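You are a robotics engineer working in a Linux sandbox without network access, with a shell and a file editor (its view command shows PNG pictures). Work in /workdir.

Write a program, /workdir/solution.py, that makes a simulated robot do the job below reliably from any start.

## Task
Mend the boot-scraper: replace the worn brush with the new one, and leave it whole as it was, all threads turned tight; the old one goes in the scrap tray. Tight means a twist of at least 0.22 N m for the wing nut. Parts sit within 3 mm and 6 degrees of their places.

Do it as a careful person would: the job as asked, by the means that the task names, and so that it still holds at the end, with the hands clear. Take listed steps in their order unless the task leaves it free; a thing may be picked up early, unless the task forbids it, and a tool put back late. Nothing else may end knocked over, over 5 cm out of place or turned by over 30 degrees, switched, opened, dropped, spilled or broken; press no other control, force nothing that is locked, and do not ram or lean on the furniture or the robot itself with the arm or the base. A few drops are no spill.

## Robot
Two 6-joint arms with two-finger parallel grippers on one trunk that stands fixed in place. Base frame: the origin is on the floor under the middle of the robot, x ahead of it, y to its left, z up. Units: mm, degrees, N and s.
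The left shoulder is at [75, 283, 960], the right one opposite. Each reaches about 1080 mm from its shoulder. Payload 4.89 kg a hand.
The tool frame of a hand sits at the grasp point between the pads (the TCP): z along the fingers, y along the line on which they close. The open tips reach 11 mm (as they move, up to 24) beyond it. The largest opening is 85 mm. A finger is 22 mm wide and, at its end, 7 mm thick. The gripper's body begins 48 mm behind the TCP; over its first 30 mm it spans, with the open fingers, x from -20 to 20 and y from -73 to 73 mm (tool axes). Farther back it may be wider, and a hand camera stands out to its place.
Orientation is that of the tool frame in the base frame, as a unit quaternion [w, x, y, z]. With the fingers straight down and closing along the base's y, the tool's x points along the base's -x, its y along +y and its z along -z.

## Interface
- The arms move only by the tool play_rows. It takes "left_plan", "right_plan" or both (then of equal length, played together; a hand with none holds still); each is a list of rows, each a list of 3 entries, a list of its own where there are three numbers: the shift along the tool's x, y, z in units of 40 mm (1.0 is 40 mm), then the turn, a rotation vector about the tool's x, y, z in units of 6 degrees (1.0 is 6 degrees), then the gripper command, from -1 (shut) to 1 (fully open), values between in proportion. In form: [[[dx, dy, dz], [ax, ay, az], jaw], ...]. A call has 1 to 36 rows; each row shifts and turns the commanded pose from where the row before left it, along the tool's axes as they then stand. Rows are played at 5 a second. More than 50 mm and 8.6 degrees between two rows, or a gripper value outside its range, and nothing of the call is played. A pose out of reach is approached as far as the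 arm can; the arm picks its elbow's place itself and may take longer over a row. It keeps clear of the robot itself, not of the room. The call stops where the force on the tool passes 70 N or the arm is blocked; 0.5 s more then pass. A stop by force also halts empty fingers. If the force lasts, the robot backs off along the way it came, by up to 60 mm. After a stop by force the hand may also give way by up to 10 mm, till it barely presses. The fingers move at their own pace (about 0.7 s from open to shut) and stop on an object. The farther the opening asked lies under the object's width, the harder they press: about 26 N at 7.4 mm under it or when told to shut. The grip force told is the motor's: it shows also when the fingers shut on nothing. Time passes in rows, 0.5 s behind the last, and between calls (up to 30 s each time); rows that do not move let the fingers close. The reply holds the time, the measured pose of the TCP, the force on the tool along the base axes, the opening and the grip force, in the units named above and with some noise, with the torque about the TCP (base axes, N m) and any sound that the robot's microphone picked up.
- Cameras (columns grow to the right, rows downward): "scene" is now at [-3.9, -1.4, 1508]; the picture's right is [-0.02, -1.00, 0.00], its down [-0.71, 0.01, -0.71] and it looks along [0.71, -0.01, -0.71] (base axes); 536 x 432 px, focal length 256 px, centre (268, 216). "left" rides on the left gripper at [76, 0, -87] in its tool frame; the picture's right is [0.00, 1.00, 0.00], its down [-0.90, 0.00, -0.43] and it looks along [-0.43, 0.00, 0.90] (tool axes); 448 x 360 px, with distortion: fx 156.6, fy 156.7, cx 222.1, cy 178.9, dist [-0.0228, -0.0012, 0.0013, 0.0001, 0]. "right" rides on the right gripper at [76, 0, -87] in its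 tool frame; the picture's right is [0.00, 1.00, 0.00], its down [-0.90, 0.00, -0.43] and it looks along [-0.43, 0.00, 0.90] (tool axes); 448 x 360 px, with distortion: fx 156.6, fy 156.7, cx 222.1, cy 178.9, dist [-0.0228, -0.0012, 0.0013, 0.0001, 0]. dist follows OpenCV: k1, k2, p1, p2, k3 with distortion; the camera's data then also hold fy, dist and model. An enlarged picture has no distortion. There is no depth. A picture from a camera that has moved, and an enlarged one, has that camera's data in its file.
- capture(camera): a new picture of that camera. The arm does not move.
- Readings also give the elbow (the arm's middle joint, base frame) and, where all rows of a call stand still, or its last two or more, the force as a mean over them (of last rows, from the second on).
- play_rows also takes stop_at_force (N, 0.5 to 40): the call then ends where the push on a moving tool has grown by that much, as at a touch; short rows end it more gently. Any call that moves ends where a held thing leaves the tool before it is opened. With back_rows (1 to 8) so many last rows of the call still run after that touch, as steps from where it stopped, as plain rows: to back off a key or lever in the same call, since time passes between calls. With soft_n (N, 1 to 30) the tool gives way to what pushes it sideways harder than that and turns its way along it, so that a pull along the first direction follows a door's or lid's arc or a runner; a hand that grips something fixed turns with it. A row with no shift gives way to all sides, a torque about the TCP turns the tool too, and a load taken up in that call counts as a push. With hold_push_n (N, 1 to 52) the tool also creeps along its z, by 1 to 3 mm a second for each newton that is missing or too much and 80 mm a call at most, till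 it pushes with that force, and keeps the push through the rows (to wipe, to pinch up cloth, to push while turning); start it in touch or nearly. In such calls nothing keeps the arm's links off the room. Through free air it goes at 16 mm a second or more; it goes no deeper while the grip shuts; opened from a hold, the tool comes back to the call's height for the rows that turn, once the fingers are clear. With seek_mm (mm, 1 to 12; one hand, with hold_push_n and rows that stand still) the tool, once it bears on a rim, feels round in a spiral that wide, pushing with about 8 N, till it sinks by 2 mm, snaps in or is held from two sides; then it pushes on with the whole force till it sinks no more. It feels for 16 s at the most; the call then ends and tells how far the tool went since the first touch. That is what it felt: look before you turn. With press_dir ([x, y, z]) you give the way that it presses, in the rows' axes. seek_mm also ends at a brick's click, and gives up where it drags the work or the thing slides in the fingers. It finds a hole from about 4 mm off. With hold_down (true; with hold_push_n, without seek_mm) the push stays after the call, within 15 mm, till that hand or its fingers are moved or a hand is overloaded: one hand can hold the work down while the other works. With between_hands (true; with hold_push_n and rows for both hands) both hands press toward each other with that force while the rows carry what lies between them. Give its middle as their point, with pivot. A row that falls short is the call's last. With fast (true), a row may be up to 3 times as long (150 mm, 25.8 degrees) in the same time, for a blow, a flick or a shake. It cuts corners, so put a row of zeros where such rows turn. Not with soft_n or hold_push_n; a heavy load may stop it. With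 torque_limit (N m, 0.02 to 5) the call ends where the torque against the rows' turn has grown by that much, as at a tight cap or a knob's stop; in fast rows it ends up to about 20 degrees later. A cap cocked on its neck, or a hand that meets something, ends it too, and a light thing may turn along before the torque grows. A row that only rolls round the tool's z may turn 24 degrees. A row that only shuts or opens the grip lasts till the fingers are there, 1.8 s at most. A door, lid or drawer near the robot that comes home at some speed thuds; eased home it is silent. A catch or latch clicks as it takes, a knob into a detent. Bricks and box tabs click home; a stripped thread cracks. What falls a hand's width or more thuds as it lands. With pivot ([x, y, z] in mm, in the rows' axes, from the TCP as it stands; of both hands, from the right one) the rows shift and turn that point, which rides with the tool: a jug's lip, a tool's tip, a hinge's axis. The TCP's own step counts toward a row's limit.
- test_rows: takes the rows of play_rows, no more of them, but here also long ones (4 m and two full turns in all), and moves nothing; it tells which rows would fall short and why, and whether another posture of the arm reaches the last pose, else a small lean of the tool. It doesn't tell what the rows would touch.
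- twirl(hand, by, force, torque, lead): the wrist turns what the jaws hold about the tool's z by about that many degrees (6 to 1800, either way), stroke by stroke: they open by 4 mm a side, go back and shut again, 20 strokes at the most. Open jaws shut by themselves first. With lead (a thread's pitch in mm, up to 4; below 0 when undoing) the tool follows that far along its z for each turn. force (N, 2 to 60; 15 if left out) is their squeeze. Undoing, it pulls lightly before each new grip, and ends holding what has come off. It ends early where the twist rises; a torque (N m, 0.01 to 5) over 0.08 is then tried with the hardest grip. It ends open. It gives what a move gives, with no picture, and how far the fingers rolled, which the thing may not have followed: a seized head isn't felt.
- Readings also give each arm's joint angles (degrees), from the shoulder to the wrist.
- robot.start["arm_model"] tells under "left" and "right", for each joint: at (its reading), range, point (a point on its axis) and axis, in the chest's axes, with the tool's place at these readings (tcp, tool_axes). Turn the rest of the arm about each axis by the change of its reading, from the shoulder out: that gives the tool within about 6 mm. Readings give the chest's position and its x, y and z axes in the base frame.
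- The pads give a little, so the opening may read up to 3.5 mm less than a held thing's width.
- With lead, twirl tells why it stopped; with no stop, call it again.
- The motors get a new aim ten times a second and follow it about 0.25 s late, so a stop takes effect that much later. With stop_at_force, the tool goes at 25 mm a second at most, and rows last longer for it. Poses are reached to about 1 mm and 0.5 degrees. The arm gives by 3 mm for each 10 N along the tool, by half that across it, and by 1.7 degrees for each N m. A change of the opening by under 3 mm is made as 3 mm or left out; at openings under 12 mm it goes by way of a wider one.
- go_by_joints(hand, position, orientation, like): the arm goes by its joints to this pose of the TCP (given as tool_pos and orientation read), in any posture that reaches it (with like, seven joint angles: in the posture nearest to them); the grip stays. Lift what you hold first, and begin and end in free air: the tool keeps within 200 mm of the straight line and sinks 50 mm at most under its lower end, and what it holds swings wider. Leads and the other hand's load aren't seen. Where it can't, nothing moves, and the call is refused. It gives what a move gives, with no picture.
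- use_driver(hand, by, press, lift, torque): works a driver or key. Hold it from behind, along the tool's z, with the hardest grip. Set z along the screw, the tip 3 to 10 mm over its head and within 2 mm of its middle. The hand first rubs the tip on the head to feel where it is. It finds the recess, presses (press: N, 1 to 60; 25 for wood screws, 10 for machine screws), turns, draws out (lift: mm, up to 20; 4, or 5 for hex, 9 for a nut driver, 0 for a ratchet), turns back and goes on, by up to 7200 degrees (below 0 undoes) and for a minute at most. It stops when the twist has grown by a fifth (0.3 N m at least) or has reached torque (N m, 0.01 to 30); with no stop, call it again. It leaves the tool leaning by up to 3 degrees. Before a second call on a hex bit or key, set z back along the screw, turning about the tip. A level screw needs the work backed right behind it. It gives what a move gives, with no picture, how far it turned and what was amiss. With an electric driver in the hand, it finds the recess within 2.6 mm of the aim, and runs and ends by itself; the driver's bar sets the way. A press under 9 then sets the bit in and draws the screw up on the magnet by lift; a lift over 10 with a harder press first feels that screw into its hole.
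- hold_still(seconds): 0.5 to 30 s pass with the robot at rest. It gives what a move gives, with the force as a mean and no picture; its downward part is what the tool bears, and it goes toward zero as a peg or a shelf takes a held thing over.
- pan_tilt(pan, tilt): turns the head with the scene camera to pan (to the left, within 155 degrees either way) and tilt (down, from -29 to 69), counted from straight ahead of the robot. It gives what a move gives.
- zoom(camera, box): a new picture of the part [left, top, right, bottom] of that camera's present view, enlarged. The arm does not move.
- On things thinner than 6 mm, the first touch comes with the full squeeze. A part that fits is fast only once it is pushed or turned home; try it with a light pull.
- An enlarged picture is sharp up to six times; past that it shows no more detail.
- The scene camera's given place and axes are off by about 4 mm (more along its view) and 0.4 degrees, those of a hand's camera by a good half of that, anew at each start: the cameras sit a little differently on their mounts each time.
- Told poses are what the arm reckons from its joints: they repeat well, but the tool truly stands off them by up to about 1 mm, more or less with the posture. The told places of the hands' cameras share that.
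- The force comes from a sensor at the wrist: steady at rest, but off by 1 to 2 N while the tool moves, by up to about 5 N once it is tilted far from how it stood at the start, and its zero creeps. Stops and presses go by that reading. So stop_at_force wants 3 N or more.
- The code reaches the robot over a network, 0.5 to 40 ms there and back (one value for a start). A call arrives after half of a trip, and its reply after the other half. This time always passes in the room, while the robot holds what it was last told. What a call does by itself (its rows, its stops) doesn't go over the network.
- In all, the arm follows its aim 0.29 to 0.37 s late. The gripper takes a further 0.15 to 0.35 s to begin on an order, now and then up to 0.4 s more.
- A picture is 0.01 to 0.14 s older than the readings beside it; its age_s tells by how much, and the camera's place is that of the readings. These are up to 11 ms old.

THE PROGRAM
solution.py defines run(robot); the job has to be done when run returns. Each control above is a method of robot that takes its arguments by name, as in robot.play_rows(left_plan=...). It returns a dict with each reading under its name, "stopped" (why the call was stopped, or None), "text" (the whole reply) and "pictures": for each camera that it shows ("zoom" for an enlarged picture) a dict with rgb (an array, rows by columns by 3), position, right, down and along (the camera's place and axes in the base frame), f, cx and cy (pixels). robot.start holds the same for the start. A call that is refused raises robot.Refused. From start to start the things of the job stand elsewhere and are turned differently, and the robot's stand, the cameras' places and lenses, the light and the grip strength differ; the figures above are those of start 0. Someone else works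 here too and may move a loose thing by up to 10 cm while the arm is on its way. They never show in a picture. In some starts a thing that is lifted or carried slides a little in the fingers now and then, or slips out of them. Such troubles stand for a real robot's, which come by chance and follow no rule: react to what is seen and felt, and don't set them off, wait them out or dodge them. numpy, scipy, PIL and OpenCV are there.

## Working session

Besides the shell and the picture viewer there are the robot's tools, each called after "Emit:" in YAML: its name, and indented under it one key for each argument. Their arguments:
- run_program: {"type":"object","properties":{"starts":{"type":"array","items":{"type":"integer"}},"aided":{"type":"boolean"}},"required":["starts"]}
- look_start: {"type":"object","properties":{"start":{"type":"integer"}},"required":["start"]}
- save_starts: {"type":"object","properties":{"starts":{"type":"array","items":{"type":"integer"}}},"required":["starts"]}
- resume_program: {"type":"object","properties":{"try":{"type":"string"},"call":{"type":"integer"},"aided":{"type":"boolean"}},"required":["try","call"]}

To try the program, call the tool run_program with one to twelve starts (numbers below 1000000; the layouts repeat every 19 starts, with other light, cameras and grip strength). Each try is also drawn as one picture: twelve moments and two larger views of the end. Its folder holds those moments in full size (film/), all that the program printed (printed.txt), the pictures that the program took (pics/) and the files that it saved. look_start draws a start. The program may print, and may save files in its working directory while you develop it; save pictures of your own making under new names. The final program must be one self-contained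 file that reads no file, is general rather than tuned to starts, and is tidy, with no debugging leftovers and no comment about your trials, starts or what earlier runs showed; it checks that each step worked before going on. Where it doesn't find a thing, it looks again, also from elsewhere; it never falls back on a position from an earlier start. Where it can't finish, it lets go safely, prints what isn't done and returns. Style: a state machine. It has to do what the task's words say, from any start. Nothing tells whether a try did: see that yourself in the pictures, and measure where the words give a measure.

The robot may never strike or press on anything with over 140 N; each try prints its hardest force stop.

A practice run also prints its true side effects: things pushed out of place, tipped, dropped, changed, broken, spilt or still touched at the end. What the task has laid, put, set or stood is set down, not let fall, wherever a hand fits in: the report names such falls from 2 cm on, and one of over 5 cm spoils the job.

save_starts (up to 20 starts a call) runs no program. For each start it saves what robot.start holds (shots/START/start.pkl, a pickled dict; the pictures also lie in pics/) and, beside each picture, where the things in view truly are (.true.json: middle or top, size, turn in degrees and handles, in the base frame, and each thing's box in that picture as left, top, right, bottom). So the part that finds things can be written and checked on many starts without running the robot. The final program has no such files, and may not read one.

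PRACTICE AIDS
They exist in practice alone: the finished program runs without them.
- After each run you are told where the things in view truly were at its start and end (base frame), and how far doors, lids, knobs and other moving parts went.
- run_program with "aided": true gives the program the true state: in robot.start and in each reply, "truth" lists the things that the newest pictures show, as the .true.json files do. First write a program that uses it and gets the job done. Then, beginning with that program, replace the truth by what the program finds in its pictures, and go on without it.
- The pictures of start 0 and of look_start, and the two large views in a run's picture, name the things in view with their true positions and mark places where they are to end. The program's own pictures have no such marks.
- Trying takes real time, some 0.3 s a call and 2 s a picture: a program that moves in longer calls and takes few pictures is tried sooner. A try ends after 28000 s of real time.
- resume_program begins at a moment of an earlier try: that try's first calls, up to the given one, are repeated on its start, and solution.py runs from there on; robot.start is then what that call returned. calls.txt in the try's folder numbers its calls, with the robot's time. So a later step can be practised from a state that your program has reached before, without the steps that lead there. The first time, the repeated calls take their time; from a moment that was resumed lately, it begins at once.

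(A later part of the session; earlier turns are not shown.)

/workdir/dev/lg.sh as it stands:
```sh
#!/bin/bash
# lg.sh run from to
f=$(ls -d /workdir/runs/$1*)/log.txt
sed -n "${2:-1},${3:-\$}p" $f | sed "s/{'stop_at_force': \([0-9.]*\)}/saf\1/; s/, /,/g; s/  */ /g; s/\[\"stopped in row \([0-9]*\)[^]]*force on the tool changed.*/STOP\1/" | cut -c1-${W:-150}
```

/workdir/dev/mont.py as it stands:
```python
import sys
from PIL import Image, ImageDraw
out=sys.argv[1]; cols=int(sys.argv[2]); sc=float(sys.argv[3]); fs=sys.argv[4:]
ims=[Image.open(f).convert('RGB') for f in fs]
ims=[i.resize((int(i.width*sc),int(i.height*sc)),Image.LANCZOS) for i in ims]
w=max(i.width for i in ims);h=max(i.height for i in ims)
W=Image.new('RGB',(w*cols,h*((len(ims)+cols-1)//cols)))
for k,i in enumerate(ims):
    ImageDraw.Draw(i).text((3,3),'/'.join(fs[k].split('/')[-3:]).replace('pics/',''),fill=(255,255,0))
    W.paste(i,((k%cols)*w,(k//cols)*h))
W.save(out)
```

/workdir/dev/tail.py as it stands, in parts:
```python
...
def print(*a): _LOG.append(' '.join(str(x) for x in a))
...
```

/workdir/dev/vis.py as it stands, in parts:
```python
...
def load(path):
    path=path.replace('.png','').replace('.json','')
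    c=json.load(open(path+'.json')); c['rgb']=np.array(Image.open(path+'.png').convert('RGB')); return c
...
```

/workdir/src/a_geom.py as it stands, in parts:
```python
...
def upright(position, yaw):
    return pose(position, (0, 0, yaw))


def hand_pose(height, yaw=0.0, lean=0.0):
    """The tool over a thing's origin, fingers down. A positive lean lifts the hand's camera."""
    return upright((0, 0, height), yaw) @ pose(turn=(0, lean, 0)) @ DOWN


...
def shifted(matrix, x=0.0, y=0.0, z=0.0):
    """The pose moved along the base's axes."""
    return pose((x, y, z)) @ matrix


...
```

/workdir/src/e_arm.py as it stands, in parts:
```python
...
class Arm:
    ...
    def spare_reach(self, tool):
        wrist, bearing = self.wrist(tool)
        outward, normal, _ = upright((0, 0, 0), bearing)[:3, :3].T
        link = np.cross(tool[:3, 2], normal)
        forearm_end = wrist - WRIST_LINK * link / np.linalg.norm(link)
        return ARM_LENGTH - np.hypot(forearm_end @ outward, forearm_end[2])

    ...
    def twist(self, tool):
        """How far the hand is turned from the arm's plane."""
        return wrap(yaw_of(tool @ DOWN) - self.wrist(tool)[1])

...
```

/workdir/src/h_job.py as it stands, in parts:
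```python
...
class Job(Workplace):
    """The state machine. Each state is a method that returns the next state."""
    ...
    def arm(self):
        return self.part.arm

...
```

```bash
cd /workdir && W=220 dev/lg.sh 017_start4 249 277; echo; W=220 dev/lg.sh 017_start6 245 272; echo;  W=220 dev/lg.sh 017_start6 338 375; echo; sed -n 85,98p runs/012_start0/printed.txt | cut -c1-200
```

```text
STATE pick_up call 216 t373.6 left side brush>bench cpu 10
 #217 t375.2 l n1 p[624.7,67.1,939.6] y0.0 l0.3 F[-0.5,0.2,-0.3] T[-0.04,-0.06,0.0] w84.8 
 #218 t378.2 l n12 p[685.8,108.7,899.0] y-90.2 l0.2 F[-0.4,-0.2,-0.2] T[0.02,-0.03,0.03] w84.8 
FIT pic219 block q0.54 [685.37 108.59 30. ] yaw -89.7 tilt 0.0 | T side brush [685.0,96.0] z30.0 y-90.0 t0
 #220 t379.2 l n1 p[685.8,108.7,899.0] y-89.7 l0.4 F[0.0,-0.2,-0.5] T[0.02,0.01,0.03] w84.8 
 #221 t380.5 l n1 p[685.8,108.7,899.1] y-89.7 l0.4 F[-0.2,0.1,-0.8] T[-0.01,-0.02,0.01] w70.0 
 #222 t381.6 l n2 p[685.1,108.6,870.5] y-89.7 l0.2 F[0.5,-0.3,-0.6] T[0.05,0.09,0.02] w70.0 
 #223 t384.0 l n9 saf10 p[685.3,108.6,829.6] y-89.7 l0.2 F[0.1,-0.2,0.0] T[0.02,0.02,0.02] w70.0 
 #224 t386.0 l n1 p[685.2,108.5,829.8] y-89.7 l0.2 F[-0.4,-0.3,-0.1] T[0.06,0.02,0.01] w54.0 
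 #225 t389.1 l n12 saf10 p[685.1,108.7,875.2] y-90.2 l0.2 F[0.3,-0.1,-2.1] T[0.04,0.05,0.0] w54.0 
FIT pic226 block q0.73 [685.4 108.44 75.19] yaw -90.2 tilt 0.1 | T side brush [685.0,96.0] z75.0 y-90.0 t0
 #227 t391.8 l n10 saf10 p[684.9,108.7,914.4] y-90.2 l0.2 F[0.0,0.0,-1.4] T[0.01,0.01,-0.03] w54.0 
FIT pic228 block q0.73 [685.22 108.23 114.81] yaw -90.2 tilt 0.1 | T side brush [685.0,96.0] z115.0 y-90.0 t0
STATE choose call 228 t391.8 left side brush>bench cpu 10
STATE lay_down call 228 t391.8 left side brush>bench cpu 10
FIT pic229 block q0.71 [685.22 108.23 114.82] yaw -90.2 tilt 0.2 | T side brush [685.0,96.0] z115.0 y-90.0 t0
 #230 t393.5 l n5 p[547.7,79.5,914.2] y-90.2 l0.4 F[0.3,-0.3,-1.7] T[0.04,0.06,0.0] w54.0 
FIT pic231 block q0.65 [548.19 78.73 114.4 ] yaw -90.2 tilt 0.4 | T side brush [547.0,67.0] z114.0 y-90.0 t0
 #232 t397.1 l n14 saf6 p[548.1,79.7,844.2] y-90.2 l0.4 F[-0.1,-0.4,-0.5] T[0.08,0.01,0.02] w36.8 ['stopped in row 14 (left hand): the held thing left the tool; the commanded pose is now the measured one']
lay_down: the left side brush left the fingers
STATE recover call 232 t397.1 left side brush>bench cpu 10
FIT pic233 block q0.25 [548.79 85.06 47.22] yaw -90.2 tilt 2.7 
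FIT pic233 block q0.25 [548.37 71.14 56.68] yaw -90.2 tilt 2.2 
 #234 t400.9 l n15 saf15 p[547.6,79.8,915.0] y-90.2 l0.4 F[0.2,0.2,-0.8] T[-0.03,0.02,-0.01] w0.0 
recover: the left side brush left the fingers
STATE recover call 234 t400.9 left side brush>bench cpu 10
 #235 t402.6 l n1 p[547.6,79.8,915.1] y-90.2 l0.4 F[0.3,0.1,-0.8] T[-0.01,0.04,-0.01] w70.0 
 #236 t403.5 l n1 saf15 p[547.7,79.8,915.1] y-90.2 l0.4 F[0.0,-0.1,-1.0] T[0.01,0.0,-0.02] w70.0 
STATE choose call 236 t403.5 left side brush>bench cpu 10

 #214 t369.6 r n12 p[480.2,-521.8,1079.7] y0.1 l0.2 F[0.3,0.8,-0.4] T[-0.12,0.05,0.02] w70.4 
STATE find_parking call 214 t369.6 left side brush>bench cpu 10
 #215 t372.7 l n12 p[718.6,-39.6,939.2] y0.2 l0.1 F[0.0,0.6,-0.6] T[-0.09,0.0,-0.01] w58.0 
STATE choose call 216 t372.7 left side brush>bench cpu 10
STATE pick_up call 216 t372.7 left side brush>bench cpu 10
 #217 t374.0 l n1 p[719.8,-39.3,938.9] y0.2 l0.1 F[-0.1,0.5,-0.4] T[-0.06,-0.01,0.0] w85.3 
 #218 t377.1 l n12 p[783.4,3.1,896.9] y-89.6 l0.1 F[-0.9,-0.3,-0.4] T[0.04,-0.13,-0.01] w85.3 
FIT pic219 block q0.68 [785.51 4.25 30. ] yaw -90.0 tilt 0.0 | T side brush [785.0,-7.0] z30.0 y-90.0 t0
 #220 t378.0 l n1 p[785.7,4.0,896.9] y-90.0 l0.1 F[-0.6,-0.4,-0.5] T[0.04,-0.08,-0.01] w85.3 
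 #221 t379.2 l n1 p[785.7,4.0,897.0] y-90.0 l0.1 F[-0.5,-0.3,-0.7] T[0.03,-0.07,-0.01] w70.0 
 #222 t380.3 l n2 p[785.6,3.7,869.1] y-90.0 l0.1 F[-0.3,-0.2,-0.1] T[0.02,-0.04,-0.01] w70.0 
 #223 t382.8 l n9 saf10 p[785.5,3.9,828.2] y-90.0 l0.1 F[0.0,-0.1,0.5] T[0.0,0.0,-0.01] w70.0 
 #224 t384.9 l n1 p[785.5,3.9,828.1] y-90.0 l0.1 F[0.2,-0.1,0.2] T[0.0,0.0,0.0] w54.0 
 #225 t388.0 l n12 saf10 p[785.6,4.3,873.4] y-89.6 l0.2 F[0.0,0.1,-2.3] T[-0.01,-0.01,0.0] w54.0 
FIT pic226 block q0.73 [785.69 4.44 75.19] yaw -89.6 tilt 0.3 | T side brush [786.0,-7.0] z75.0 y-90.0 t0
 #227 t390.4 l n10 saf10 p[785.5,4.6,913.1] y-89.6 l0.2 F[0.0,0.0,-1.0] T[-0.01,0.0,-0.01] w38.4 ['stopped in row 10 (left hand): the held thing left the tool; the commanded pose is now the measured one']
pick_up: the left side brush left the fingers
STATE recover call 227 t390.4 left side brush>bench cpu 10
FIT pic228 block q0.23 [785.5 3.11 116.43] yaw -89.6 tilt 1.1 
FIT pic228 block q0.27 [785.34 4.75 103.95] yaw -89.6 tilt 1.5 
 #229 t392.1 l n1 saf15 p[785.5,4.6,913.1] y-89.6 l0.2 F[-0.1,0.0,-0.9] T[-0.01,0.0,-0.01] w0.0 
recover: the left side brush left the fingers
STATE recover call 229 t392.1 left side brush>bench cpu 10
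 #230 t393.8 l n1 p[785.5,4.5,913.1] y-89.6 l0.2 F[-0.3,0.3,-0.9] T[-0.04,-0.04,-0.01] w70.4 
 #231 t394.6 l n1 saf15 p[785.5,4.6,913.1] y-89.6 l0.2 F[0.0,0.0,-1.0] T[0.0,0.01,-0.01] w70.4 
STATE choose call 231 t394.6 left side brush>bench cpu 10
STATE pick_up call 231 t394.6 worn brush>tray cpu 10
 #232 t397.7 l n12 p[800.5,210.3,989.6] y0.2 l0.4 F[0.1,-0.1,-0.5] T[0.01,0.0,0.0] w70.4 

 #271 t447.6 l n10 p[480.7,317.9,1079.9] y0.2 l0.2 F[0.4,0.4,-1.0] T[-0.07,0.06,-0.01] w66.4 
STATE pick_up call 271 t447.6 new brush>seat cpu 12
 #272 t448.9 r n1 p[479.8,-522.0,1079.8] y0.1 l0.0 F[0.2,0.2,-0.9] T[-0.05,0.04,0.03] w85.3 
 #273 t452.3 r n9 p[814.6,-436.1,989.6] y0.1 l0.1 F[-0.6,0.1,-0.1] T[-0.04,-0.08,0.0] w85.3 
COL pic274 straw q0.73 [ 813.62 -439.88 0. ] yaw 16.0 tilt 0.0 | T new brush [811.0,-440.0] z0.0 y-164.0 t0
 #275 t454.9 r n3 p[813.4,-439.6,894.7] y15.9 l0.2 F[-0.3,0.0,-0.3] T[-0.01,-0.03,0.01] w85.3 
FIT pic276 straw q0.95 [ 810.01 -440.48 -0. ] yaw 16.6 tilt 0.0 | T new brush [811.0,-440.0] z0.0 y-164.0 t0
 #277 t455.8 r n1 p[810.3,-440.4,894.9] y16.4 l0.2 F[0.3,0.0,-0.5] T[-0.02,0.03,0.02] w85.3 
 #278 t457.1 r n1 p[809.5,-440.3,894.8] y16.4 l0.2 F[0.0,0.2,-0.5] T[-0.05,0.0,0.0] w66.4 
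 #279 t458.5 r n4 p[810.0,-440.3,812.3] y16.7 l0.3 F[0.1,0.6,0.0] T[-0.12,0.02,0.03] w66.4 
 #280 t461.2 r n10 saf10 p[809.4,-440.3,765.3] y16.7 l0.3 F[-0.3,0.3,-0.1] T[-0.07,-0.02,0.02] w66.4 
 #281 t463.1 r n1 p[809.3,-440.2,765.3] y16.7 l0.3 F[-3.0,1.5,4.5] T[-0.24,-0.01,-0.02] w54.0 
FIT pic282 straw q0.96 [ 810.33 -439.97 0.01] yaw 16.8 tilt 0.2 | T new brush [811.0,-440.0] z0.0 y-164.0 t0
 #283 t464.7 r n5 p[808.9,-440.2,879.4] y16.7 l0.1 F[-0.3,0.1,-0.9] T[-0.02,-0.01,0.0] w40.7 ['stopped in row 5 (right hand): the held thing left the tool; the commanded pose is now the measured one']
pick_up: the new brush left the fingers
STATE recover call 283 t464.7 new brush>seat cpu 12
FIT pic284 straw q0.08 [ 812.11 -439.38 112.14] yaw 16.8 tilt 2.1 
FIT pic284 straw q0.18 [ 823.71 -435.85 104.05] yaw 16.8 tilt 19.8 
 #285 t465.6 r n1 saf15 p[808.8,-440.4,880.4] y16.7 l0.1 F[-0.4,-0.2,-0.7] T[0.01,-0.03,-0.01] w0.0 
recover: the new brush left the fingers
STATE recover call 285 t465.6 new brush>seat cpu 12
 #286 t467.3 r n1 p[808.8,-440.4,880.5] y16.7 l0.1 F[-0.3,0.0,-0.7] T[-0.02,-0.03,-0.01] w66.8 
 #287 t468.4 r n2 saf15 p[809.0,-440.4,890.6] y16.7 l0.1 F[0.0,0.7,-0.7] T[-0.12,0.0,0.01] w66.8 
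STATE choose call 287 t468.4 new brush>seat cpu 12
STATE pick_up call 287 t468.4 new brush>seat cpu 12
 #288 t469.6 r n1 p[808.9,-440.4,890.7] y16.7 l0.1 F[-0.1,0.8,-0.8] T[-0.12,-0.02,0.01] w85.3 
 #289 t470.9 r n3 p[808.8,-440.3,989.1] y0.1 l0.1 F[0.1,0.4,-0.6] T[-0.08,0.02,0.02] w85.3 
COL pic290 straw q0.72 [ 810.92 -431.28 0. ] yaw 16.0 tilt 0.0 | T new brush [811.0,-432.0] z0.0 y-166.0 t0
 #291 t472.6 r n3 p[811.2,-431.2,894.6] y16.0 l0.1 F[-0.1,0.2,-0.6] T[-0.05,-0.01,0.02] w85.3 
FIT pic292 straw q0.95 [ 809.84 -433. -0. ] yaw 14.4 tilt 0.0 | T new brush [811.0,-432.0] z0.0 y-166.0 t0
 #293 t473.6 r n1 p[809.8,-433.1,895.0] y14.5 l0.3 F[-0.1,0.7,-0.2] T[-0.12,0.01,0.0] w85.3 
 #294 t474.8 r n1 p[809.8,-433.1,895.0] y14.5 l0.3 F[-0.2,0.5,-0.4] T[-0.1,-0.02,0.0] w66.4 
 #295 t476.3 r n4 p[809.7,-433.2,812.3] y14.5 l0.0 F[-0.4,0.3,-0.1] T[-0.06,-0.04,0.01] w66.4 
 #296 t478.9 r n10 saf10 p[809.8,-433.1,764.6] y14.5 l0.0 F[-0.1,0.5,0.0] T[-0.08,0.0,0.03] w66.4 
 #297 t480.9 r n1 p[809.7,-432.9,764.5] y14.5 l0.2 F[0.2,0.1,-0.1] T[-0.04,-0.04,0.03] w54.0 
FIT pic298 straw q0.96 [ 810.25 -433.02 0.17] yaw 14.7 tilt 0.1 | T new brush [811.0,-433.0] z0.0 y-166.0 t0
 #299 t482.5 r n5 p[809.5,-433.2,879.6] y14.5 l0.1 F[0.0,0.3,-2.6] T[-0.09,0.02,0.0] w54.0 
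STATE choose call 299 t482.5 new brush>seat cpu 13

  #74 t121.5 l n10 {'stop_at_force': 5} p[784.8, 204.8, 874.3] y89.8 l0.4 F[-0.6, -1.3, 0.4] T[0.15, 0.02, 0.02] w16.3 ["left joints allow a turn about the tool's z of: [270.0, -80.0]", "stopped in ro
  #75 t123.3 l n1  p[784.8, 204.9, 874.3] y89.8 l0.4 F[-0.5, -1.4, 0.7] T[0.21, -0.06, 0.01] w52.5 ["left joints allow a turn about the tool's z of: [270.0, -80.0]"]
  #76 t125.9 l n10  p[785.1, 205.4, 874.0] y-90.5 l0.2 F[-0.3, -0.5, 0.6] T[0.07, -0.02, 0.01] w52.5 ["left joints allow a turn about the tool's z of: [90.0, -260.0]"]
  #77 t127.5 l n1  p[784.8, 205.4, 873.9] y-90.5 l0.3 F[-1.3, -0.7, 0.7] T[0.11, -0.01, 0.01] w16.3 ["left joints allow a turn about the tool's z of: [90.0, -260.0]"]
  #78 t129.8 l n8  p[784.7, 204.9, 874.3] y89.8 l0.4 F[0.1, -4.3, 0.3] T[0.2, -0.04, 0.01] w16.3 ["left joints allow a turn about the tool's z of: [270.0, -80.0]"]
  #79 t132.4 l n10 {'stop_at_force': 5} p[785.0, 206.0, 884.7] y89.6 l0.4 F[-0.3, -0.9, -0.6] T[0.13, -0.04, 0.01] w16.3 ["left joints allow a turn about the tool's z of: [270.0, -80.0]"]
STATE choose call 79 t132.4 left wing nut>bench cpu 5
STATE lay_down call 79 t132.4 left wing nut>bench cpu 5
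FIT pic80 nut q0.78 [785.46 205.8  117.69] yaw 90.4 tilt 0.6 | T wing nut [785.0, 207.0] z117.0 y91.0 t1
  #81 t134.5 l n6  p[719.3, 342.4, 885.9] y89.6 l0.5 F[0.1, -1.0, 0.3] T[0.14, 0.02, 0.01] w16.3 ["left joints allow a turn about the tool's z of: [260.0, -90.0]"]
  #83 t135.9 l n4  p[647.4, 284.8, 880.7] y89.7 l0.4 F[-0.4, -1.0, -0.2] T[0.14, -0.03, 0.01] w0.0 ["left joints allow a turn about the tool's z of: [260.0, -80.0]", 'heard: thud', 'stopped in row 4 (
lay_down: the left wing nut left the fingers
STATE recover call 83 t135.9 left wing nut>bench cpu 5
  #84 t137.5 l n1  p[647.3, 284.6, 880.8] y89.7 l0.4 F[-0.1, -0.8, 0.0] T[0.13, 0.01, 0.01] w57.9 ["left joints allow a turn about the tool's z of: [260.0, -80.0]"]
```

```bash
cd /workdir && ls shots | head -30; ls shots/0 shots/0/pics; python3 - <<'E'
from PIL import Image
ims=[]
for s in range(19):
    im=Image.open(f'shots/{s}/pics/000_scene.png').convert('RGB').crop((40,90,500,290)); ims.append(im)
W=Image.new('RGB',(460*4,200*5))
for k,i in enumerate(ims): W.paste(i,((k%4)*460,(k//4)*200))
W.save('pics/m.png')
E
cat shots/0/pics/000_scene.true.json | head -c 1500
```

```text
0
1
10
11
12
13
14
15
16
17
18
2
3
4
5
6
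7
8
9
shots/0:
pics
start.pkl

shots/0/pics:
000_left.json
000_left.png
000_left.true.json
000_right.json
000_right.png
000_right.true.json
000_scene.json
000_scene.png
000_scene.true.json
{"time_s": 0.0, "things": [{"name": "new brush", "centre": [709.0, -288.0, 761.0], "size": [250.0, 54.0, 42.0], "yaw": 103.0, "tilt": 0, "foot_top_z": [740.0, 782.0], "box": [303, 211, 366, 235]}, {"name": "side brush", "centre": [785.0, 193.0, 805.0], "size": [63.0, 54.0, 70.0], "yaw": -90.0, "tilt": 0, "foot_top_z": [770.0, 840.0], "box": [207, 191, 225, 213]}, {"name": "side brush", "centre": [785.0, 7.0, 805.0], "size": [63.0, 54.0, 70.0], "yaw": 90.0, "tilt": 0, "foot_top_z": [770.0, 840.0], "box": [254, 191, 270, 212]}, {"name": "wing nut", "centre": [785.0, 205.0, 851.0], "size": [40.0, 16.0, 22.0], "yaw": -90.0, "tilt": 0, "foot_top_z": [840.0, 862.0], "box": [207, 191, 217, 197]}, {"name": "wing nut", "centre": [785.0, -5.0, 851.0], "size": [40.0, 16.0, 22.0], "yaw": -90.0, "tilt": 0, "foot_top_z": [840.0, 862.0], "box": [260, 191, 270, 196]}, {"name": "worn brush", "centre": [785.0, 100.0, 773.0], "size": [250.0, 54.0, 42.0], "yaw": -90.0, "tilt": 0, "foot_top_z": [752.0, 794.0], "box": [210, 200, 270, 215]}, {"name": "boots scrap", "top": [805.0, 400.0, 744.0], "size": [294.0, 104.0], "yaw": 0.0}, {"name": "scrap tray", "centre": [805.0, 400.0, 755.0], "size": [300.0, 110.0, 30.0], "yaw": 0.0, "tilt": 0, "foot_top_z": [740.0, 770.0], "box": [146, 184, 191, 237]}]}
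```

View /workdir/pics/m.png

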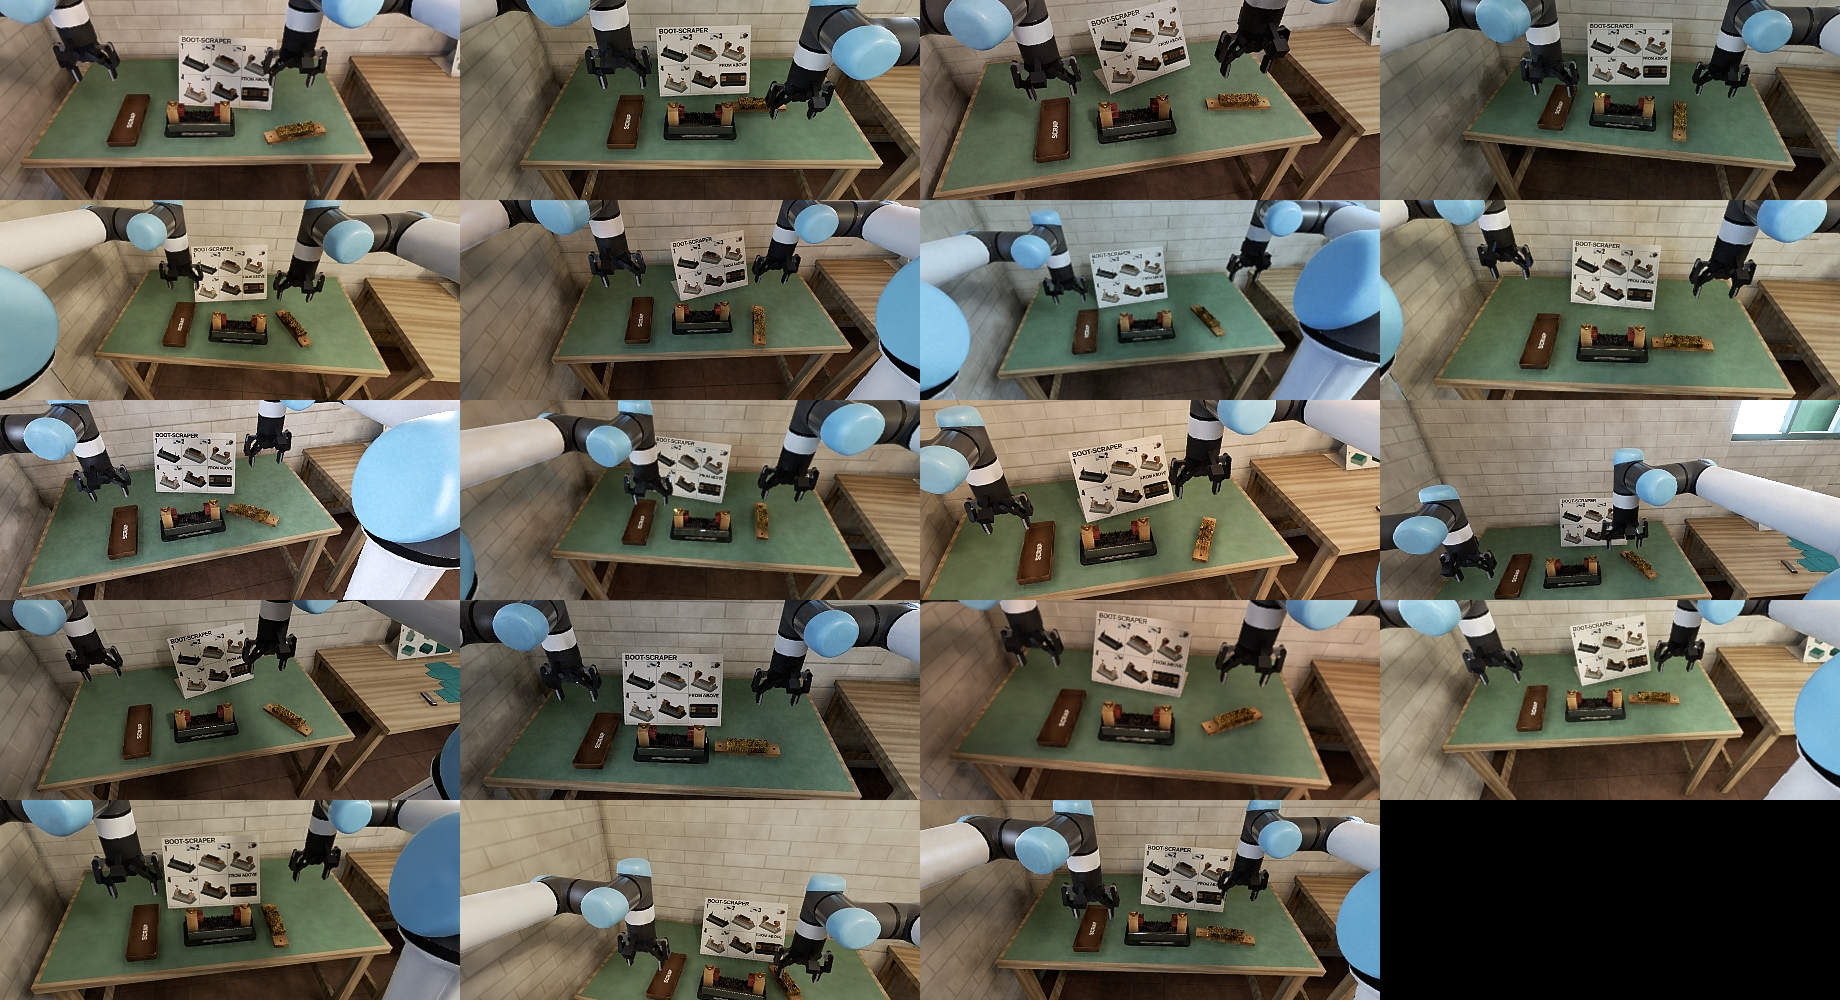

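```bash
cd /workdir && W=120 dev/lg.sh 017_start4 278 376 | grep -v "^ #" ; ls runs/017_start4/pics | wc -l; python3 dev/mont.py pics/m.png 3 1.0 runs/017_start4/film/0[5-9]*.png runs/017_start4/film/10*.png
```

```text
STATE pick_up call 236 t403.5 worn brush>tray cpu 10
COL pic238 tray q0.50 [705.73 303.23 0. ] yaw 0.0 tilt 0.0 | T scrap tray [705.0,300.0] z0.0 y0.0 t0
FIT pic240 tray q0.55 [707.26 303.89 0. ] yaw 0.3 tilt 0.0 | T scrap tray [705.0,300.0] z0.0 y0.0 t0
FIT pic243 stud q0.57 [685.84 109.22 106.5 ] yaw -0.3 tilt 0.0 
FIT pic245 stud q0.66 [ 685.91 -101.08 106.5 ] yaw -0.3 tilt 0.0 
FIT pic251 worn q0.66 [686.35 4.13 13.06] yaw -89.9 tilt 0.3 | T worn brush [686.0,3.0] z12.0 y-90.0 t0
FIT pic253 worn q0.82 [686.29 4.18 57.41] yaw -89.9 tilt 0.2 | T worn brush [686.0,3.0] z56.0 y-90.0 t0
FIT tufts q0.89 [686.29 4.26 57.87] yaw -89.9 tilt 0.2
FIT pic253 worn q0.82 [686.27 4.25 57.89] yaw -89.9 tilt 0.2 | T worn brush [686.0,3.0] z56.0 y-90.0 t0
FIT tufts q0.89 [686.27 4.27 58.01] yaw -89.9 tilt 0.3
FIT pic253 worn q0.83 [686.26 4.27 58.02] yaw -89.9 tilt 0.3 | T worn brush [686.0,3.0] z56.0 y-90.0 t0
FIT pic255 worn q0.63 [686.09 3.75 103.22] yaw -90.0 tilt 0.9 | T worn brush [686.0,3.0] z99.0 y-90.0 t1
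FIT tufts q0.72 [686.1 3.67 102.77] yaw -90.0 tilt 0.7
FIT pic255 worn q0.67 [686.12 3.72 102.87] yaw -90.0 tilt 0.7 | T worn brush [686.0,3.0] z99.0 y-90.0 t1
FIT tufts q0.74 [686.12 3.7 102.68] yaw -90.0 tilt 0.6
FIT pic255 worn q0.69 [686.13 3.7 102.72] yaw -90.0 tilt 0.6 | T worn brush [686.0,3.0] z99.0 y-90.0 t1
FIT pic257 worn q0.68 [685.85 4.74 114.3 ] yaw -89.9 tilt 0.3 | T worn brush [686.0,4.0] z110.0 y-90.0 t1
FIT tufts q0.68 [685.85 4.82 114.76] yaw -89.9 tilt 0.5
FIT pic257 worn q0.66 [685.83 4.79 114.69] yaw -89.9 tilt 0.5 | T worn brush [686.0,4.0] z110.0 y-90.0 t1
FIT tufts q0.66 [685.83 4.78 114.63] yaw -89.9 tilt 0.4
FIT pic257 worn q0.66 [685.82 4.79 114.67] yaw -89.9 tilt 0.4 | T worn brush [686.0,4.0] z110.0 y-90.0 t1
STATE choose call 257 t430.9 worn brush>tray cpu 11
STATE lay_down call 257 t430.9 worn brush>tray cpu 11
FIT pic258 worn q0.64 [685.81 5.06 116.51] yaw -89.9 tilt 1.5 | T worn brush [686.0,4.0] z110.0 y-90.0 t1
FIT tufts q0.67 [685.81 4.77 114.67] yaw -89.9 tilt 0.5
FIT pic258 worn q0.64 [685.8 4.78 114.66] yaw -89.9 tilt 0.5 | T worn brush [686.0,4.0] z110.0 y-90.0 t1
FIT tufts q0.67 [685.8 4.76 114.54] yaw -89.9 tilt 0.4
FIT pic258 worn q0.62 [685.8 4.77 114.54] yaw -89.9 tilt 0.4 | T worn brush [686.0,4.0] z110.0 y-90.0 t1
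FIT pic263 tray q0.76 [707.93 300.87 0. ] yaw 0.2 tilt 0.0 | T scrap tray [705.0,300.0] z0.0 y0.0 t0
FIT pic265 worn q0.77 [708.1 300.7 117.98] yaw -179.9 tilt 0.1 | T worn brush [709.0,300.0] z112.0 y-180.0 t2
FIT tufts q0.55 [708.02 300.7 117.52] yaw -179.9 tilt 0.4
FIT pic265 worn q0.78 [708.05 300.71 117.58] yaw -180.0 tilt 0.4 | T worn brush [709.0,300.0] z112.0 y-180.0 t2
FIT tufts q0.56 [708.05 300.71 117.58] yaw -180.0 tilt 0.4
FIT pic265 worn q0.79 [708.07 300.72 117.6 ] yaw -180.0 tilt 0.4 | T worn brush [709.0,300.0] z112.0 y-180.0 t2
FIT pic267 worn q0.87 [708.94 300.36 51.11] yaw -179.4 tilt 1.0 | T worn brush [708.0,300.0] z45.0 y-179.0 t1
FIT tufts q0.67 [708.56 300.35 48.82] yaw -179.4 tilt 0.3
FIT pic267 worn q0.83 [708.61 300.34 48.93] yaw -179.3 tilt 0.3 | T worn brush [708.0,300.0] z45.0 y-179.0 t1
FIT tufts q0.68 [708.56 300.34 48.68] yaw -179.3 tilt 0.5
FIT pic267 worn q0.83 [708.57 300.34 48.69] yaw -179.3 tilt 0.5 | T worn brush [708.0,300.0] z45.0 y-179.0 t1
FIT pic273 worn q0.72 [708.03 300.67 4. ] yaw -179.8 tilt 0.0 | T worn brush [708.0,300.0] z4.0 y-180.0 t0
STATE choose call 273 t452.9 worn brush>tray cpu 12
STATE pick_up call 274 t455.2 new brush>seat cpu 12
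COL pic277 straw q0.72 [ 724.62 -272.88 0. ] yaw 24.0 tilt 0.0 | T new brush [721.0,-276.0] z0.0 y24.0 t0
FIT pic279 straw q0.96 [ 720.43 -275.59 -0. ] yaw 24.1 tilt 0.0 | T new brush [721.0,-276.0] z0.0 y24.0 t0
FIT pic285 straw q0.94 [ 720.57 -275.57 0.21] yaw 23.9 tilt 0.0 | T new brush [721.0,-276.0] z0.0 y24.0 t0
STATE choose call 286 t470.7 new brush>seat cpu 12
STATE put_on call 286 t470.7 new brush>seat cpu 12
FIT pic290 stud q0.72 [ 685.9 -102.37 106.5 ] yaw 0.0 tilt 0.0 
FIT pic292 stud q0.69 [685.86 107.57 106.5 ] yaw 0.0 tilt 0.0 
FIT pic293 straw q0.86 [628.05 75.69 113.32] yaw -90.0 tilt 1.4 | T new brush [628.0,75.0] z115.0 y-89.0 t0
FIT tufts q0.86 [628.04 75.35 115.14] yaw -90.0 tilt 0.4
FIT pic293 straw q0.85 [628.05 75.35 115.19] yaw -90.0 tilt 0.4 | T new brush [628.0,75.0] z115.0 y-89.0 t0
FIT tufts q0.86 [628.05 75.38 115.01] yaw -90.0 tilt 0.5
FIT pic293 straw q0.85 [628.06 75.38 115.01] yaw -90.0 tilt 0.5 | T new brush [628.0,75.0] z115.0 y-89.0 t0
FIT pic295 straw q0.88 [685.76 1.69 118.04] yaw -89.9 tilt 1.1 | T new brush [686.0,2.0] z115.0 y-90.0 t0
FIT tufts q0.87 [685.75 1.99 116.2 ] yaw -89.9 tilt 0.3
FIT pic295 straw q0.88 [685.72 2. 116.16] yaw -89.8 tilt 0.4 | T new brush [686.0,2.0] z115.0 y-90.0 t0
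FIT tufts q0.87 [685.72 1.99 116.22] yaw -89.8 tilt 0.4
FIT pic295 straw q0.88 [685.71 2. 116.2 ] yaw -89.8 tilt 0.4 | T new brush [686.0,2.0] z115.0 y-90.0 t0
STATE slide_down call 295 t481.5 new brush>seat cpu 13
212
```

View /workdir/pics/m.png

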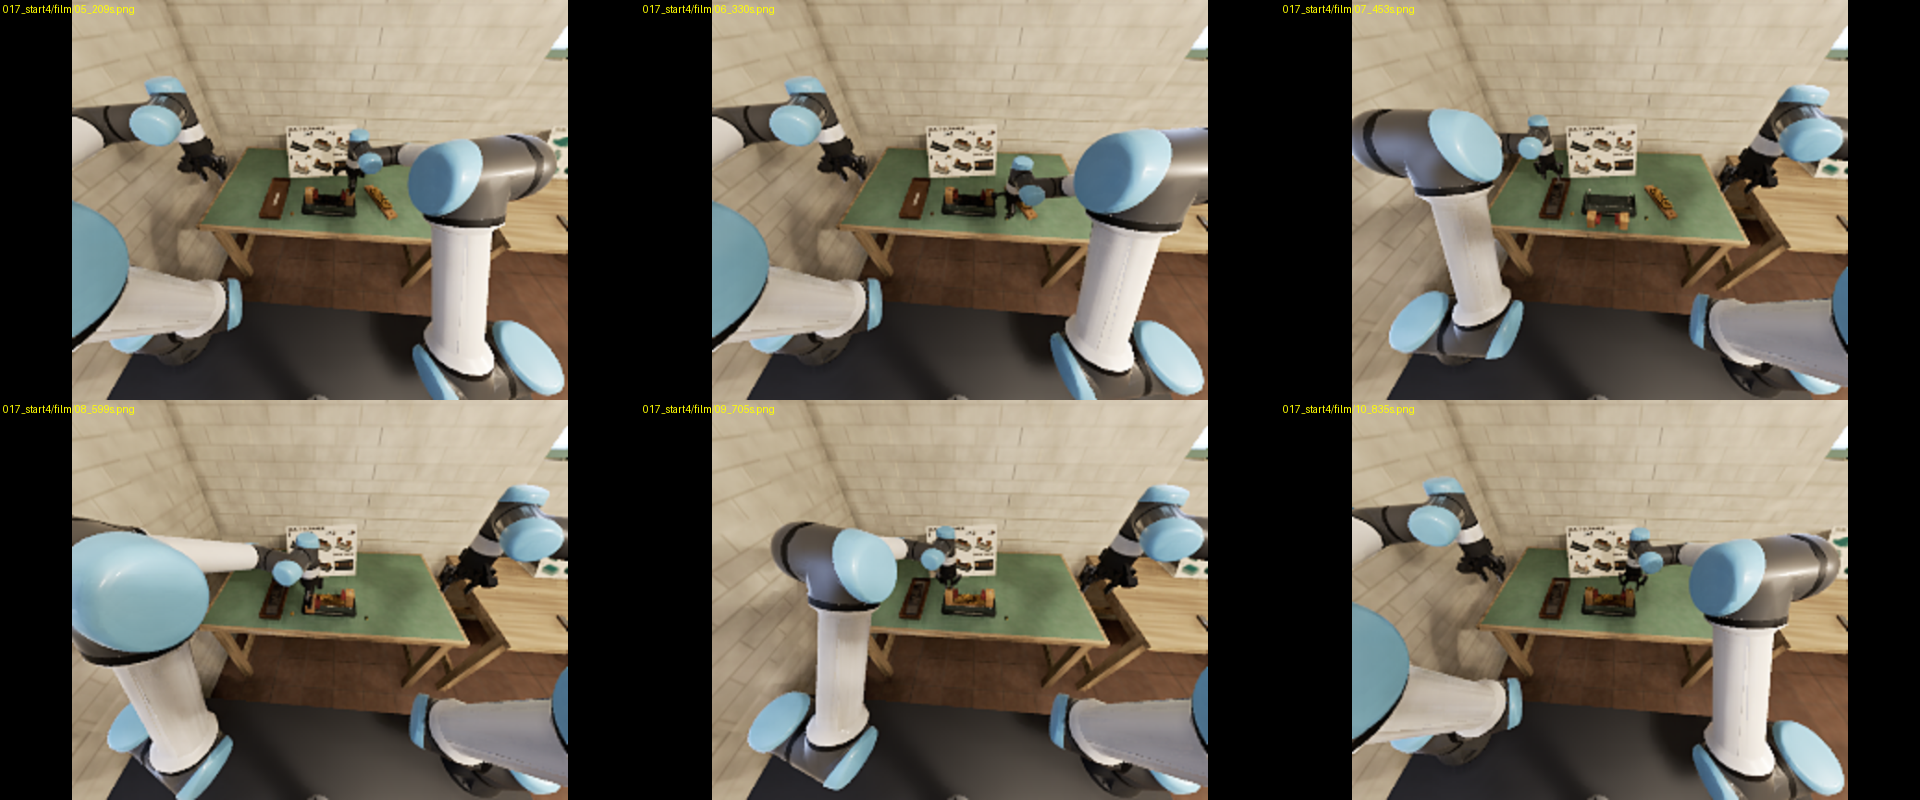

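```bash
cd /workdir && n=$(grep -n "STATE pick_up.*worn" runs/017_start3/log.txt | head -1 | cut -d: -f1); W=200 dev/lg.sh 017_start3 $((n-3)) $((n+24)); grep -n "^ *#" runs/017_start3/log.txt | awk '{print $0}' | grep -v " l0\.[0-9] " | sed -n 1,12p | cut -c1-170
```

```text
 #238 t406.9 l n1 p[748.0,122.7,868.8] y-90.0 l0.1 F[0.7,0.6,0.1] T[-0.07,0.09,0.02] w70.8 
FIT pic239 block q0.65 [748.47 122.74 -0. ] yaw -90.2 tilt 0.0 | T side brush [748.0,111.0] z0.0 y-90.0 t0
STATE choose call 239 t406.9 left side brush>bench cpu 10
STATE pick_up call 239 t406.9 worn brush>tray cpu 10
 #240 t407.9 l n1 p[748.2,122.8,891.4] y-90.0 l0.1 F[-0.2,0.0,0.1] T[0.02,-0.03,0.0] w70.8 
 #241 t410.9 l n12 p[903.5,361.7,990.4] y0.2 l0.2 F[0.2,0.5,0.8] T[-0.06,0.01,0.01] w70.8 
COL pic242 tray q0.61 [899.73 347.73 0. ] yaw 0.0 tilt 0.0 | T scrap tray [905.0,350.0] z0.0 y0.0 t0
 #243 t412.1 l n1 p[899.0,347.8,970.5] y0.0 l0.1 F[0.6,0.2,1.2] T[-0.01,0.06,0.01] w70.8 
FIT pic244 tray q0.71 [906.32 349.69 -0. ] yaw -0.2 tilt 0.0 | T scrap tray [905.0,350.0] z0.0 y0.0 t0
 #245 t413.6 l n1 p[899.0,347.8,970.3] y0.0 l0.2 F[0.7,0.5,1.3] T[-0.07,0.07,0.01] w85.3 
 #246 t416.6 l n12 p[827.7,188.4,891.0] y90.1 l0.1 F[0.1,0.2,0.4] T[-0.03,0.02,-0.01] w85.3 
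FIT pic247 stud q0.63 [885.83 153.67 106.5 ] yaw -0.0 tilt 0.0 
 #248 t418.7 l n6 p[828.6,-21.7,890.5] y90.0 l0.1 F[0.7,0.8,0.5] T[-0.11,0.11,0.01] w85.3 
FIT pic249 stud q0.65 [886.31 -56.33 106.5 ] yaw -0.0 tilt 0.0 
 #250 t420.0 l n3 p[886.6,48.1,890.9] y90.2 l10.0 F[-0.5,0.3,1.0] T[-0.04,-0.08,0.03] w85.3 
 #251 t421.2 l n1 p[886.5,48.9,890.7] y90.2 l10.0 F[-0.6,0.5,0.4] T[-0.07,-0.08,0.03] w66.4 
 #252 t422.5 l n3 p[886.5,49.0,825.3] y90.2 l10.0 F[-0.8,0.6,0.7] T[-0.08,-0.1,0.06] w66.4 
 #253 t425.1 l n10 saf10 p[886.2,48.9,778.5] y90.2 l10.0 F[-0.3,0.7,0.9] T[-0.11,-0.03,0.04] w66.4 
 #254 t427.2 l n1 p[886.3,48.8,778.7] y90.2 l10.1 F[-0.4,1.0,0.6] T[-0.15,-0.05,0.02] w54.0 
FIT pic255 worn q0.71 [886.18 49.05 12.19] yaw -89.9 tilt 0.1 | T worn brush [886.0,49.0] z12.0 y-90.0 t0
 #256 t430.3 l n12 saf10 p[886.3,48.5,823.8] y90.2 l10.0 F[0.2,0.2,-2.2] T[-0.03,0.05,-0.01] w54.0 
FIT pic257 worn q0.83 [886.14 48.15 55.61] yaw -89.9 tilt 0.9 | T worn brush [886.0,49.0] z57.0 y-90.0 t0
FIT tufts q0.88 [886.14 48.47 57.44] yaw -89.9 tilt 0.2
FIT pic257 worn q0.83 [886.13 48.42 57.6 ] yaw -89.9 tilt 0.2 | T worn brush [886.0,49.0] z57.0 y-90.0 t0
FIT tufts q0.88 [886.13 48.38 57.36] yaw -89.9 tilt 0.2
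FIT pic257 worn q0.82 [886.13 48.41 57.37] yaw -89.9 tilt 0.2 | T worn brush [886.0,49.0] z57.0 y-90.0 t0
 #258 t433.5 l n12 saf10 p[886.6,49.0,868.7] y90.2 l10.0 F[-0.1,-0.3,-1.8] T[0.03,0.01,0.01] w54.0 
FIT pic259 worn q0.91 [886.44 48.77 102.35] yaw -89.9 tilt 0.3 | T worn brush [886.0,49.0] z102.0 y-90.0 t0
98:  #84 t145.5 l n12  p[801.9, 244.9, 882.4] y-4.4 l1.2 F[0.3, 0.2, 0.6] T[-0.03, 0.04, -0.01] w16.4 
100:  #86 t149.3 l n14 {'stop_at_force': 6} p[802.3, 245.0, 812.8] y-4.2 l1.2 F[-0.1, 0.9, 0.9] T[-0.15, -0.03, 0.03] w16.4 
102:  #88 t151.9 l n8 {'stop_at_force': 6} p[801.4, 244.9, 775.8] y-4.2 l1.2 F[0.0, 0.5, 0.7] T[-0.1, -0.01, 0.03] w16.4 
103:  #89 t154.7 l n22 {'stop_at_force': 3.0} p[801.3, 244.9, 767.6] y-4.2 l1.2 F[0.2, 0.3, 1.4] T[-0.07, 0.0, 0.02] w16.4 ["stopped in row 11 (left hand): the force on t
104:  #90 t156.8 l n1  p[801.3, 244.9, 767.6] y-4.2 l1.2 F[0.2, 0.2, 1.1] T[-0.05, 0.0, 0.03] w58.4 
105:  #91 t157.8 l n2  p[801.2, 244.9, 802.9] y-4.2 l1.2 F[0.8, 0.4, 0.2] T[-0.07, 0.12, 0.0] w58.4 
106:  #92 t159.3 l n4  p[801.2, 244.8, 890.8] y-4.2 l1.2 F[0.4, 0.7, 0.1] T[-0.1, 0.07, 0.02] w58.4 
200:  #175 t312.6 r n9  p[788.3, -125.8, 881.7] y23.5 l1.5 F[-0.2, 0.3, -0.2] T[-0.04, -0.04, 0.01] w15.1 
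202:  #177 t316.4 r n14 {'stop_at_force': 6} p[787.9, -125.8, 812.9] y23.5 l1.3 F[0.2, 0.3, 0.0] T[-0.04, 0.02, 0.0] w15.1 
204:  #179 t319.1 r n8 {'stop_at_force': 6} p[787.7, -125.7, 775.6] y23.5 l1.1 F[-0.2, 0.6, 0.0] T[-0.07, -0.03, 0.0] w15.1 
205:  #180 t322.0 r n23 {'stop_at_force': 3.0} p[788.1, -125.9, 767.1] y23.5 l1.1 F[-0.1, 0.4, 0.3] T[-0.04, -0.05, 0.0] w15.1 ["stopped in row 12 (right hand): the force
206:  #181 t323.6 r n1  p[788.1, -125.9, 767.1] y23.5 l1.1 F[-0.1, 0.1, 0.2] T[-0.01, -0.03, -0.01] w57.5 
```

```bash
cd /workdir && n=$(grep -n "STATE pick_up.*new" runs/017_start3/log.txt | head -1 | cut -d: -f1); W=230 dev/lg.sh 017_start3 $((n)) $((n+14)); grep -n "joints allow\|out of reach" -m3 runs/017_start3/log.txt | cut -c1-300
```

```text
STATE pick_up call 278 t461.2 new brush>seat cpu 12
 #279 t462.5 r n1 p[479.8,-372.4,1080.2] y0.1 l0.2 F[0.1,-0.3,0.0] T[0.03,0.0,0.0] w85.3 
 #280 t465.7 r n12 p[885.3,-193.4,990.6] y0.1 l0.2 F[-0.4,0.2,0.1] T[-0.04,-0.07,-0.01] w85.3 
COL pic281 straw q0.74 [ 883.62 -199.88 0. ] yaw 176.0 tilt 0.0 | T new brush [883.0,-198.0] z0.0 y177.0 t0
 #282 t467.4 r n3 p[865.6,-203.6,896.0] y-3.8 l14.9 F[-1.0,0.6,0.0] T[-0.08,-0.16,0.03] w85.3 
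FIT pic283 straw q0.95 [ 884.08 -199.6 -0. ] yaw 177.0 tilt 0.0 | T new brush [883.0,-198.0] z0.0 y177.0 t0
 #284 t468.3 r n1 p[873.1,-201.8,895.0] y-3.4 l14.7 F[-0.7,0.3,-0.7] T[-0.04,-0.1,0.02] w85.3 ['right hand out of reach,approached as far as the arm can: row 1 (row 1: joint 3 at its end (1 is at the shoulder); short by 11.0 ']
pick_up: the right hand did not get to its goal
STATE recover call 284 t468.3 new brush>seat cpu 12
 #285 t469.6 r n1 p[872.8,-201.9,895.1] y-3.4 l14.7 F[-1.1,0.5,-0.3] T[-0.07,-0.17,0.03] w66.4 
 #286 t470.4 r n1 saf15 p[872.2,-203.0,894.8] y-3.8 l14.9 F[-1.1,0.1,-0.6] T[0.0,-0.15,0.01] w66.4 
STATE choose call 286 t470.4 new brush>seat cpu 12
STATE pick_up call 286 t470.4 new brush>seat cpu 12
 #287 t471.7 r n1 p[871.9,-202.1,894.7] y-3.7 l14.4 F[-1.1,0.3,-0.3] T[-0.03,-0.15,0.02] w85.3 
 #288 t472.5 r n1 p[863.4,-205.3,895.1] y-3.2 l14.9 F[-1.2,0.1,-0.6] T[-0.01,-0.17,0.0] w85.3 
349:  #284 t468.3 r n1  p[873.1, -201.8, 895.0] y-3.4 l14.7 F[-0.7, 0.3, -0.7] T[-0.04, -0.1, 0.02] w85.3 ['right hand out of reach, approached as far as the arm can: row 1 (row 1: joint 3 at its end (1 is at the shoulder); short by 11.0 ']
359:  #290 t473.5 r n1  p[873.3, -201.9, 894.6] y-3.2 l14.7 F[-0.8, 0.1, -0.7] T[-0.01, -0.1, 0.01] w85.3 ['right hand out of reach, approached as far as the arm can: row 1 (row 1: joint 3 at its end (1 is at the shoulder); short by 11.0 ']
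369:  #296 t478.8 r n1  p[874.1, -202.5, 894.8] y-2.7 l14.6 F[-1.3, 0.5, -0.8] T[-0.05, -0.16, 0.01] w85.3 ['right hand out of reach, approached as far as the arm can: row 1 (row 1: joint 3 at its end (1 is at the shoulder); short by 11.0 ']
```

```bash
cd /workdir && cat > dev/t7.py <<'E'
import sys; sys.path.insert(0,'/workdir/dev')
from common import *
class R: pass
for s in range(19):
    r=R(); r.start=pickle.load(open(f'shots/{s}/start.pkl','rb')); job=Job(r)
    T={}
    for t in json.load(open(f'shots/{s}/pics/000_scene.true.json'))['things']: T.setdefault(t['name'],t)
    if 'new brush' not in T or 'worn brush' not in T: print(s,'?',list(T)); continue
    X,Y=T['worn brush']['centre'][:2]; n=T['new brush']; arm=job.arms[1]
    at=upright((*n['centre'][:2],0),n['yaw'])
    out=[]
    for lean in (0,10,15,20,25,30):
        seat=upright((X,Y,114.5),-90)@hand_pose(25,0,lean)
        ps=[(at@hand_pose(25,yaw,lean)) for yaw in (0,180)]
        ps=[f"{arm.spare_reach(shifted(p,z=55)):4.0f}" if abs(arm.twist(p))<165 else '   x' for p in ps]
        out.append(f"{arm.spare_reach(seat):4.0f}|"+''.join(ps))
    print(s,X,Y,n['centre'][:2],n['yaw'],' '.join(out))
E
python3 dev/t7.py
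```

```text
0 785.0 100.0 [709.0, -288.0] 103.0   18| 259 259   44| 260 256   56| 260 254   68| 259 251   80| 258 248   90| 256 244
1 785.0 -50.0 [894.0, -306.0] 91.0   96|  79  79  116|  73  83  125|  70  85  134|  67  86  143|  63  87  151|  59  87
2 735.0 -100.0 [755.0, -522.0] -99.0  162| 219 219  181| 218 218  189| 217 217  198| 215 216  206| 213 214  213| 210 212
3 885.0 50.0 [883.0, -195.0] 176.0  -38|   x  67  -17|   x  24   -6|   x   2    3|   x -20   13|   x -42   22|   x -63
4 685.0 0.0 [721.0, -276.0] 24.0  156| 245 245  180| 200 288  192| 177 309  204| 155 328  215| 133 347  225| 111 363
5 735.0 -100.0 [692.0, -373.0] -13.0  162| 287   x  180| 243   x  189| 221   x  197| 198   x  205| 176   x  213| 154   x
6 785.0 -100.0 [811.0, -440.0] -164.0  117| 170 170  134| 212 126  143| 231 104  151| 250  83  158| 268  61  165| 284  40
7 685.0 0.0 [699.0, -292.0] -92.0  156| 270 270  181| 279 259  192| 282 253  204| 286 247  215| 288 241  225| 290 234
8 785.0 -50.0 [768.0, -334.0] -128.0   96| 208 208  116| 239 176  125| 253 160  134| 267 143  143| 281 127  151| 293 111
9 735.0 0.0 [806.0, -295.0] -7.0  115| 165   x  138| 120   x  149|  98   x  160|  76   x  170|  54   x  180|  32   x
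10 785.0 -50.0 [744.0, -397.0] -29.0   96| 237 237  115| 197 275  125| 176 292  134| 156 309  143| 135 323  151| 115 336
11 835.0 100.0 [882.0, -254.0] -150.0  -22|  82  82    2| 123  39   14| 143  18   25| 161  -4   36| 178 -26   46| 194 -47
12 685.0 -50.0 [641.0, -440.0] -147.0  182| 340 340  204| 377 303  215| 394 284  225| 411 265  235| 427 246  245| 442 227
13 735.0 100.0 [730.0, -194.0] -92.0   58| 214 214   85| 229 198   98| 235 190  110| 242 181  122| 247 172  134| 252 163
14 685.0 100.0 [740.0, -270.0] 116.0   97| 225 225  125| 235 213  139| 239 206  152| 243 198  164| 246 191  176| 248 182
15 785.0 0.0 [821.0, -299.0] 84.0   72| 150 150   94| 138 161  105| 132 165  115| 126 170  124| 119 173  133| 112 176
16 785.0 -100.0 [772.0, -332.0] 178.0  117|   x 204  134|   x 158  143|   x 135  151|   x 112  158|   x  90  165|   x  68
17 785.0 0.0 [865.0, -232.0] -159.0   72|  94  94   94| 137  49  104| 157  26  115| 177   4  124| 194 -19  133| 210 -41
18 835.0 0.0 [811.0, -298.0] -100.0   29| 160 160   50| 174 145   60| 180 137   69| 186 129   78| 191 121   87| 195 112
```

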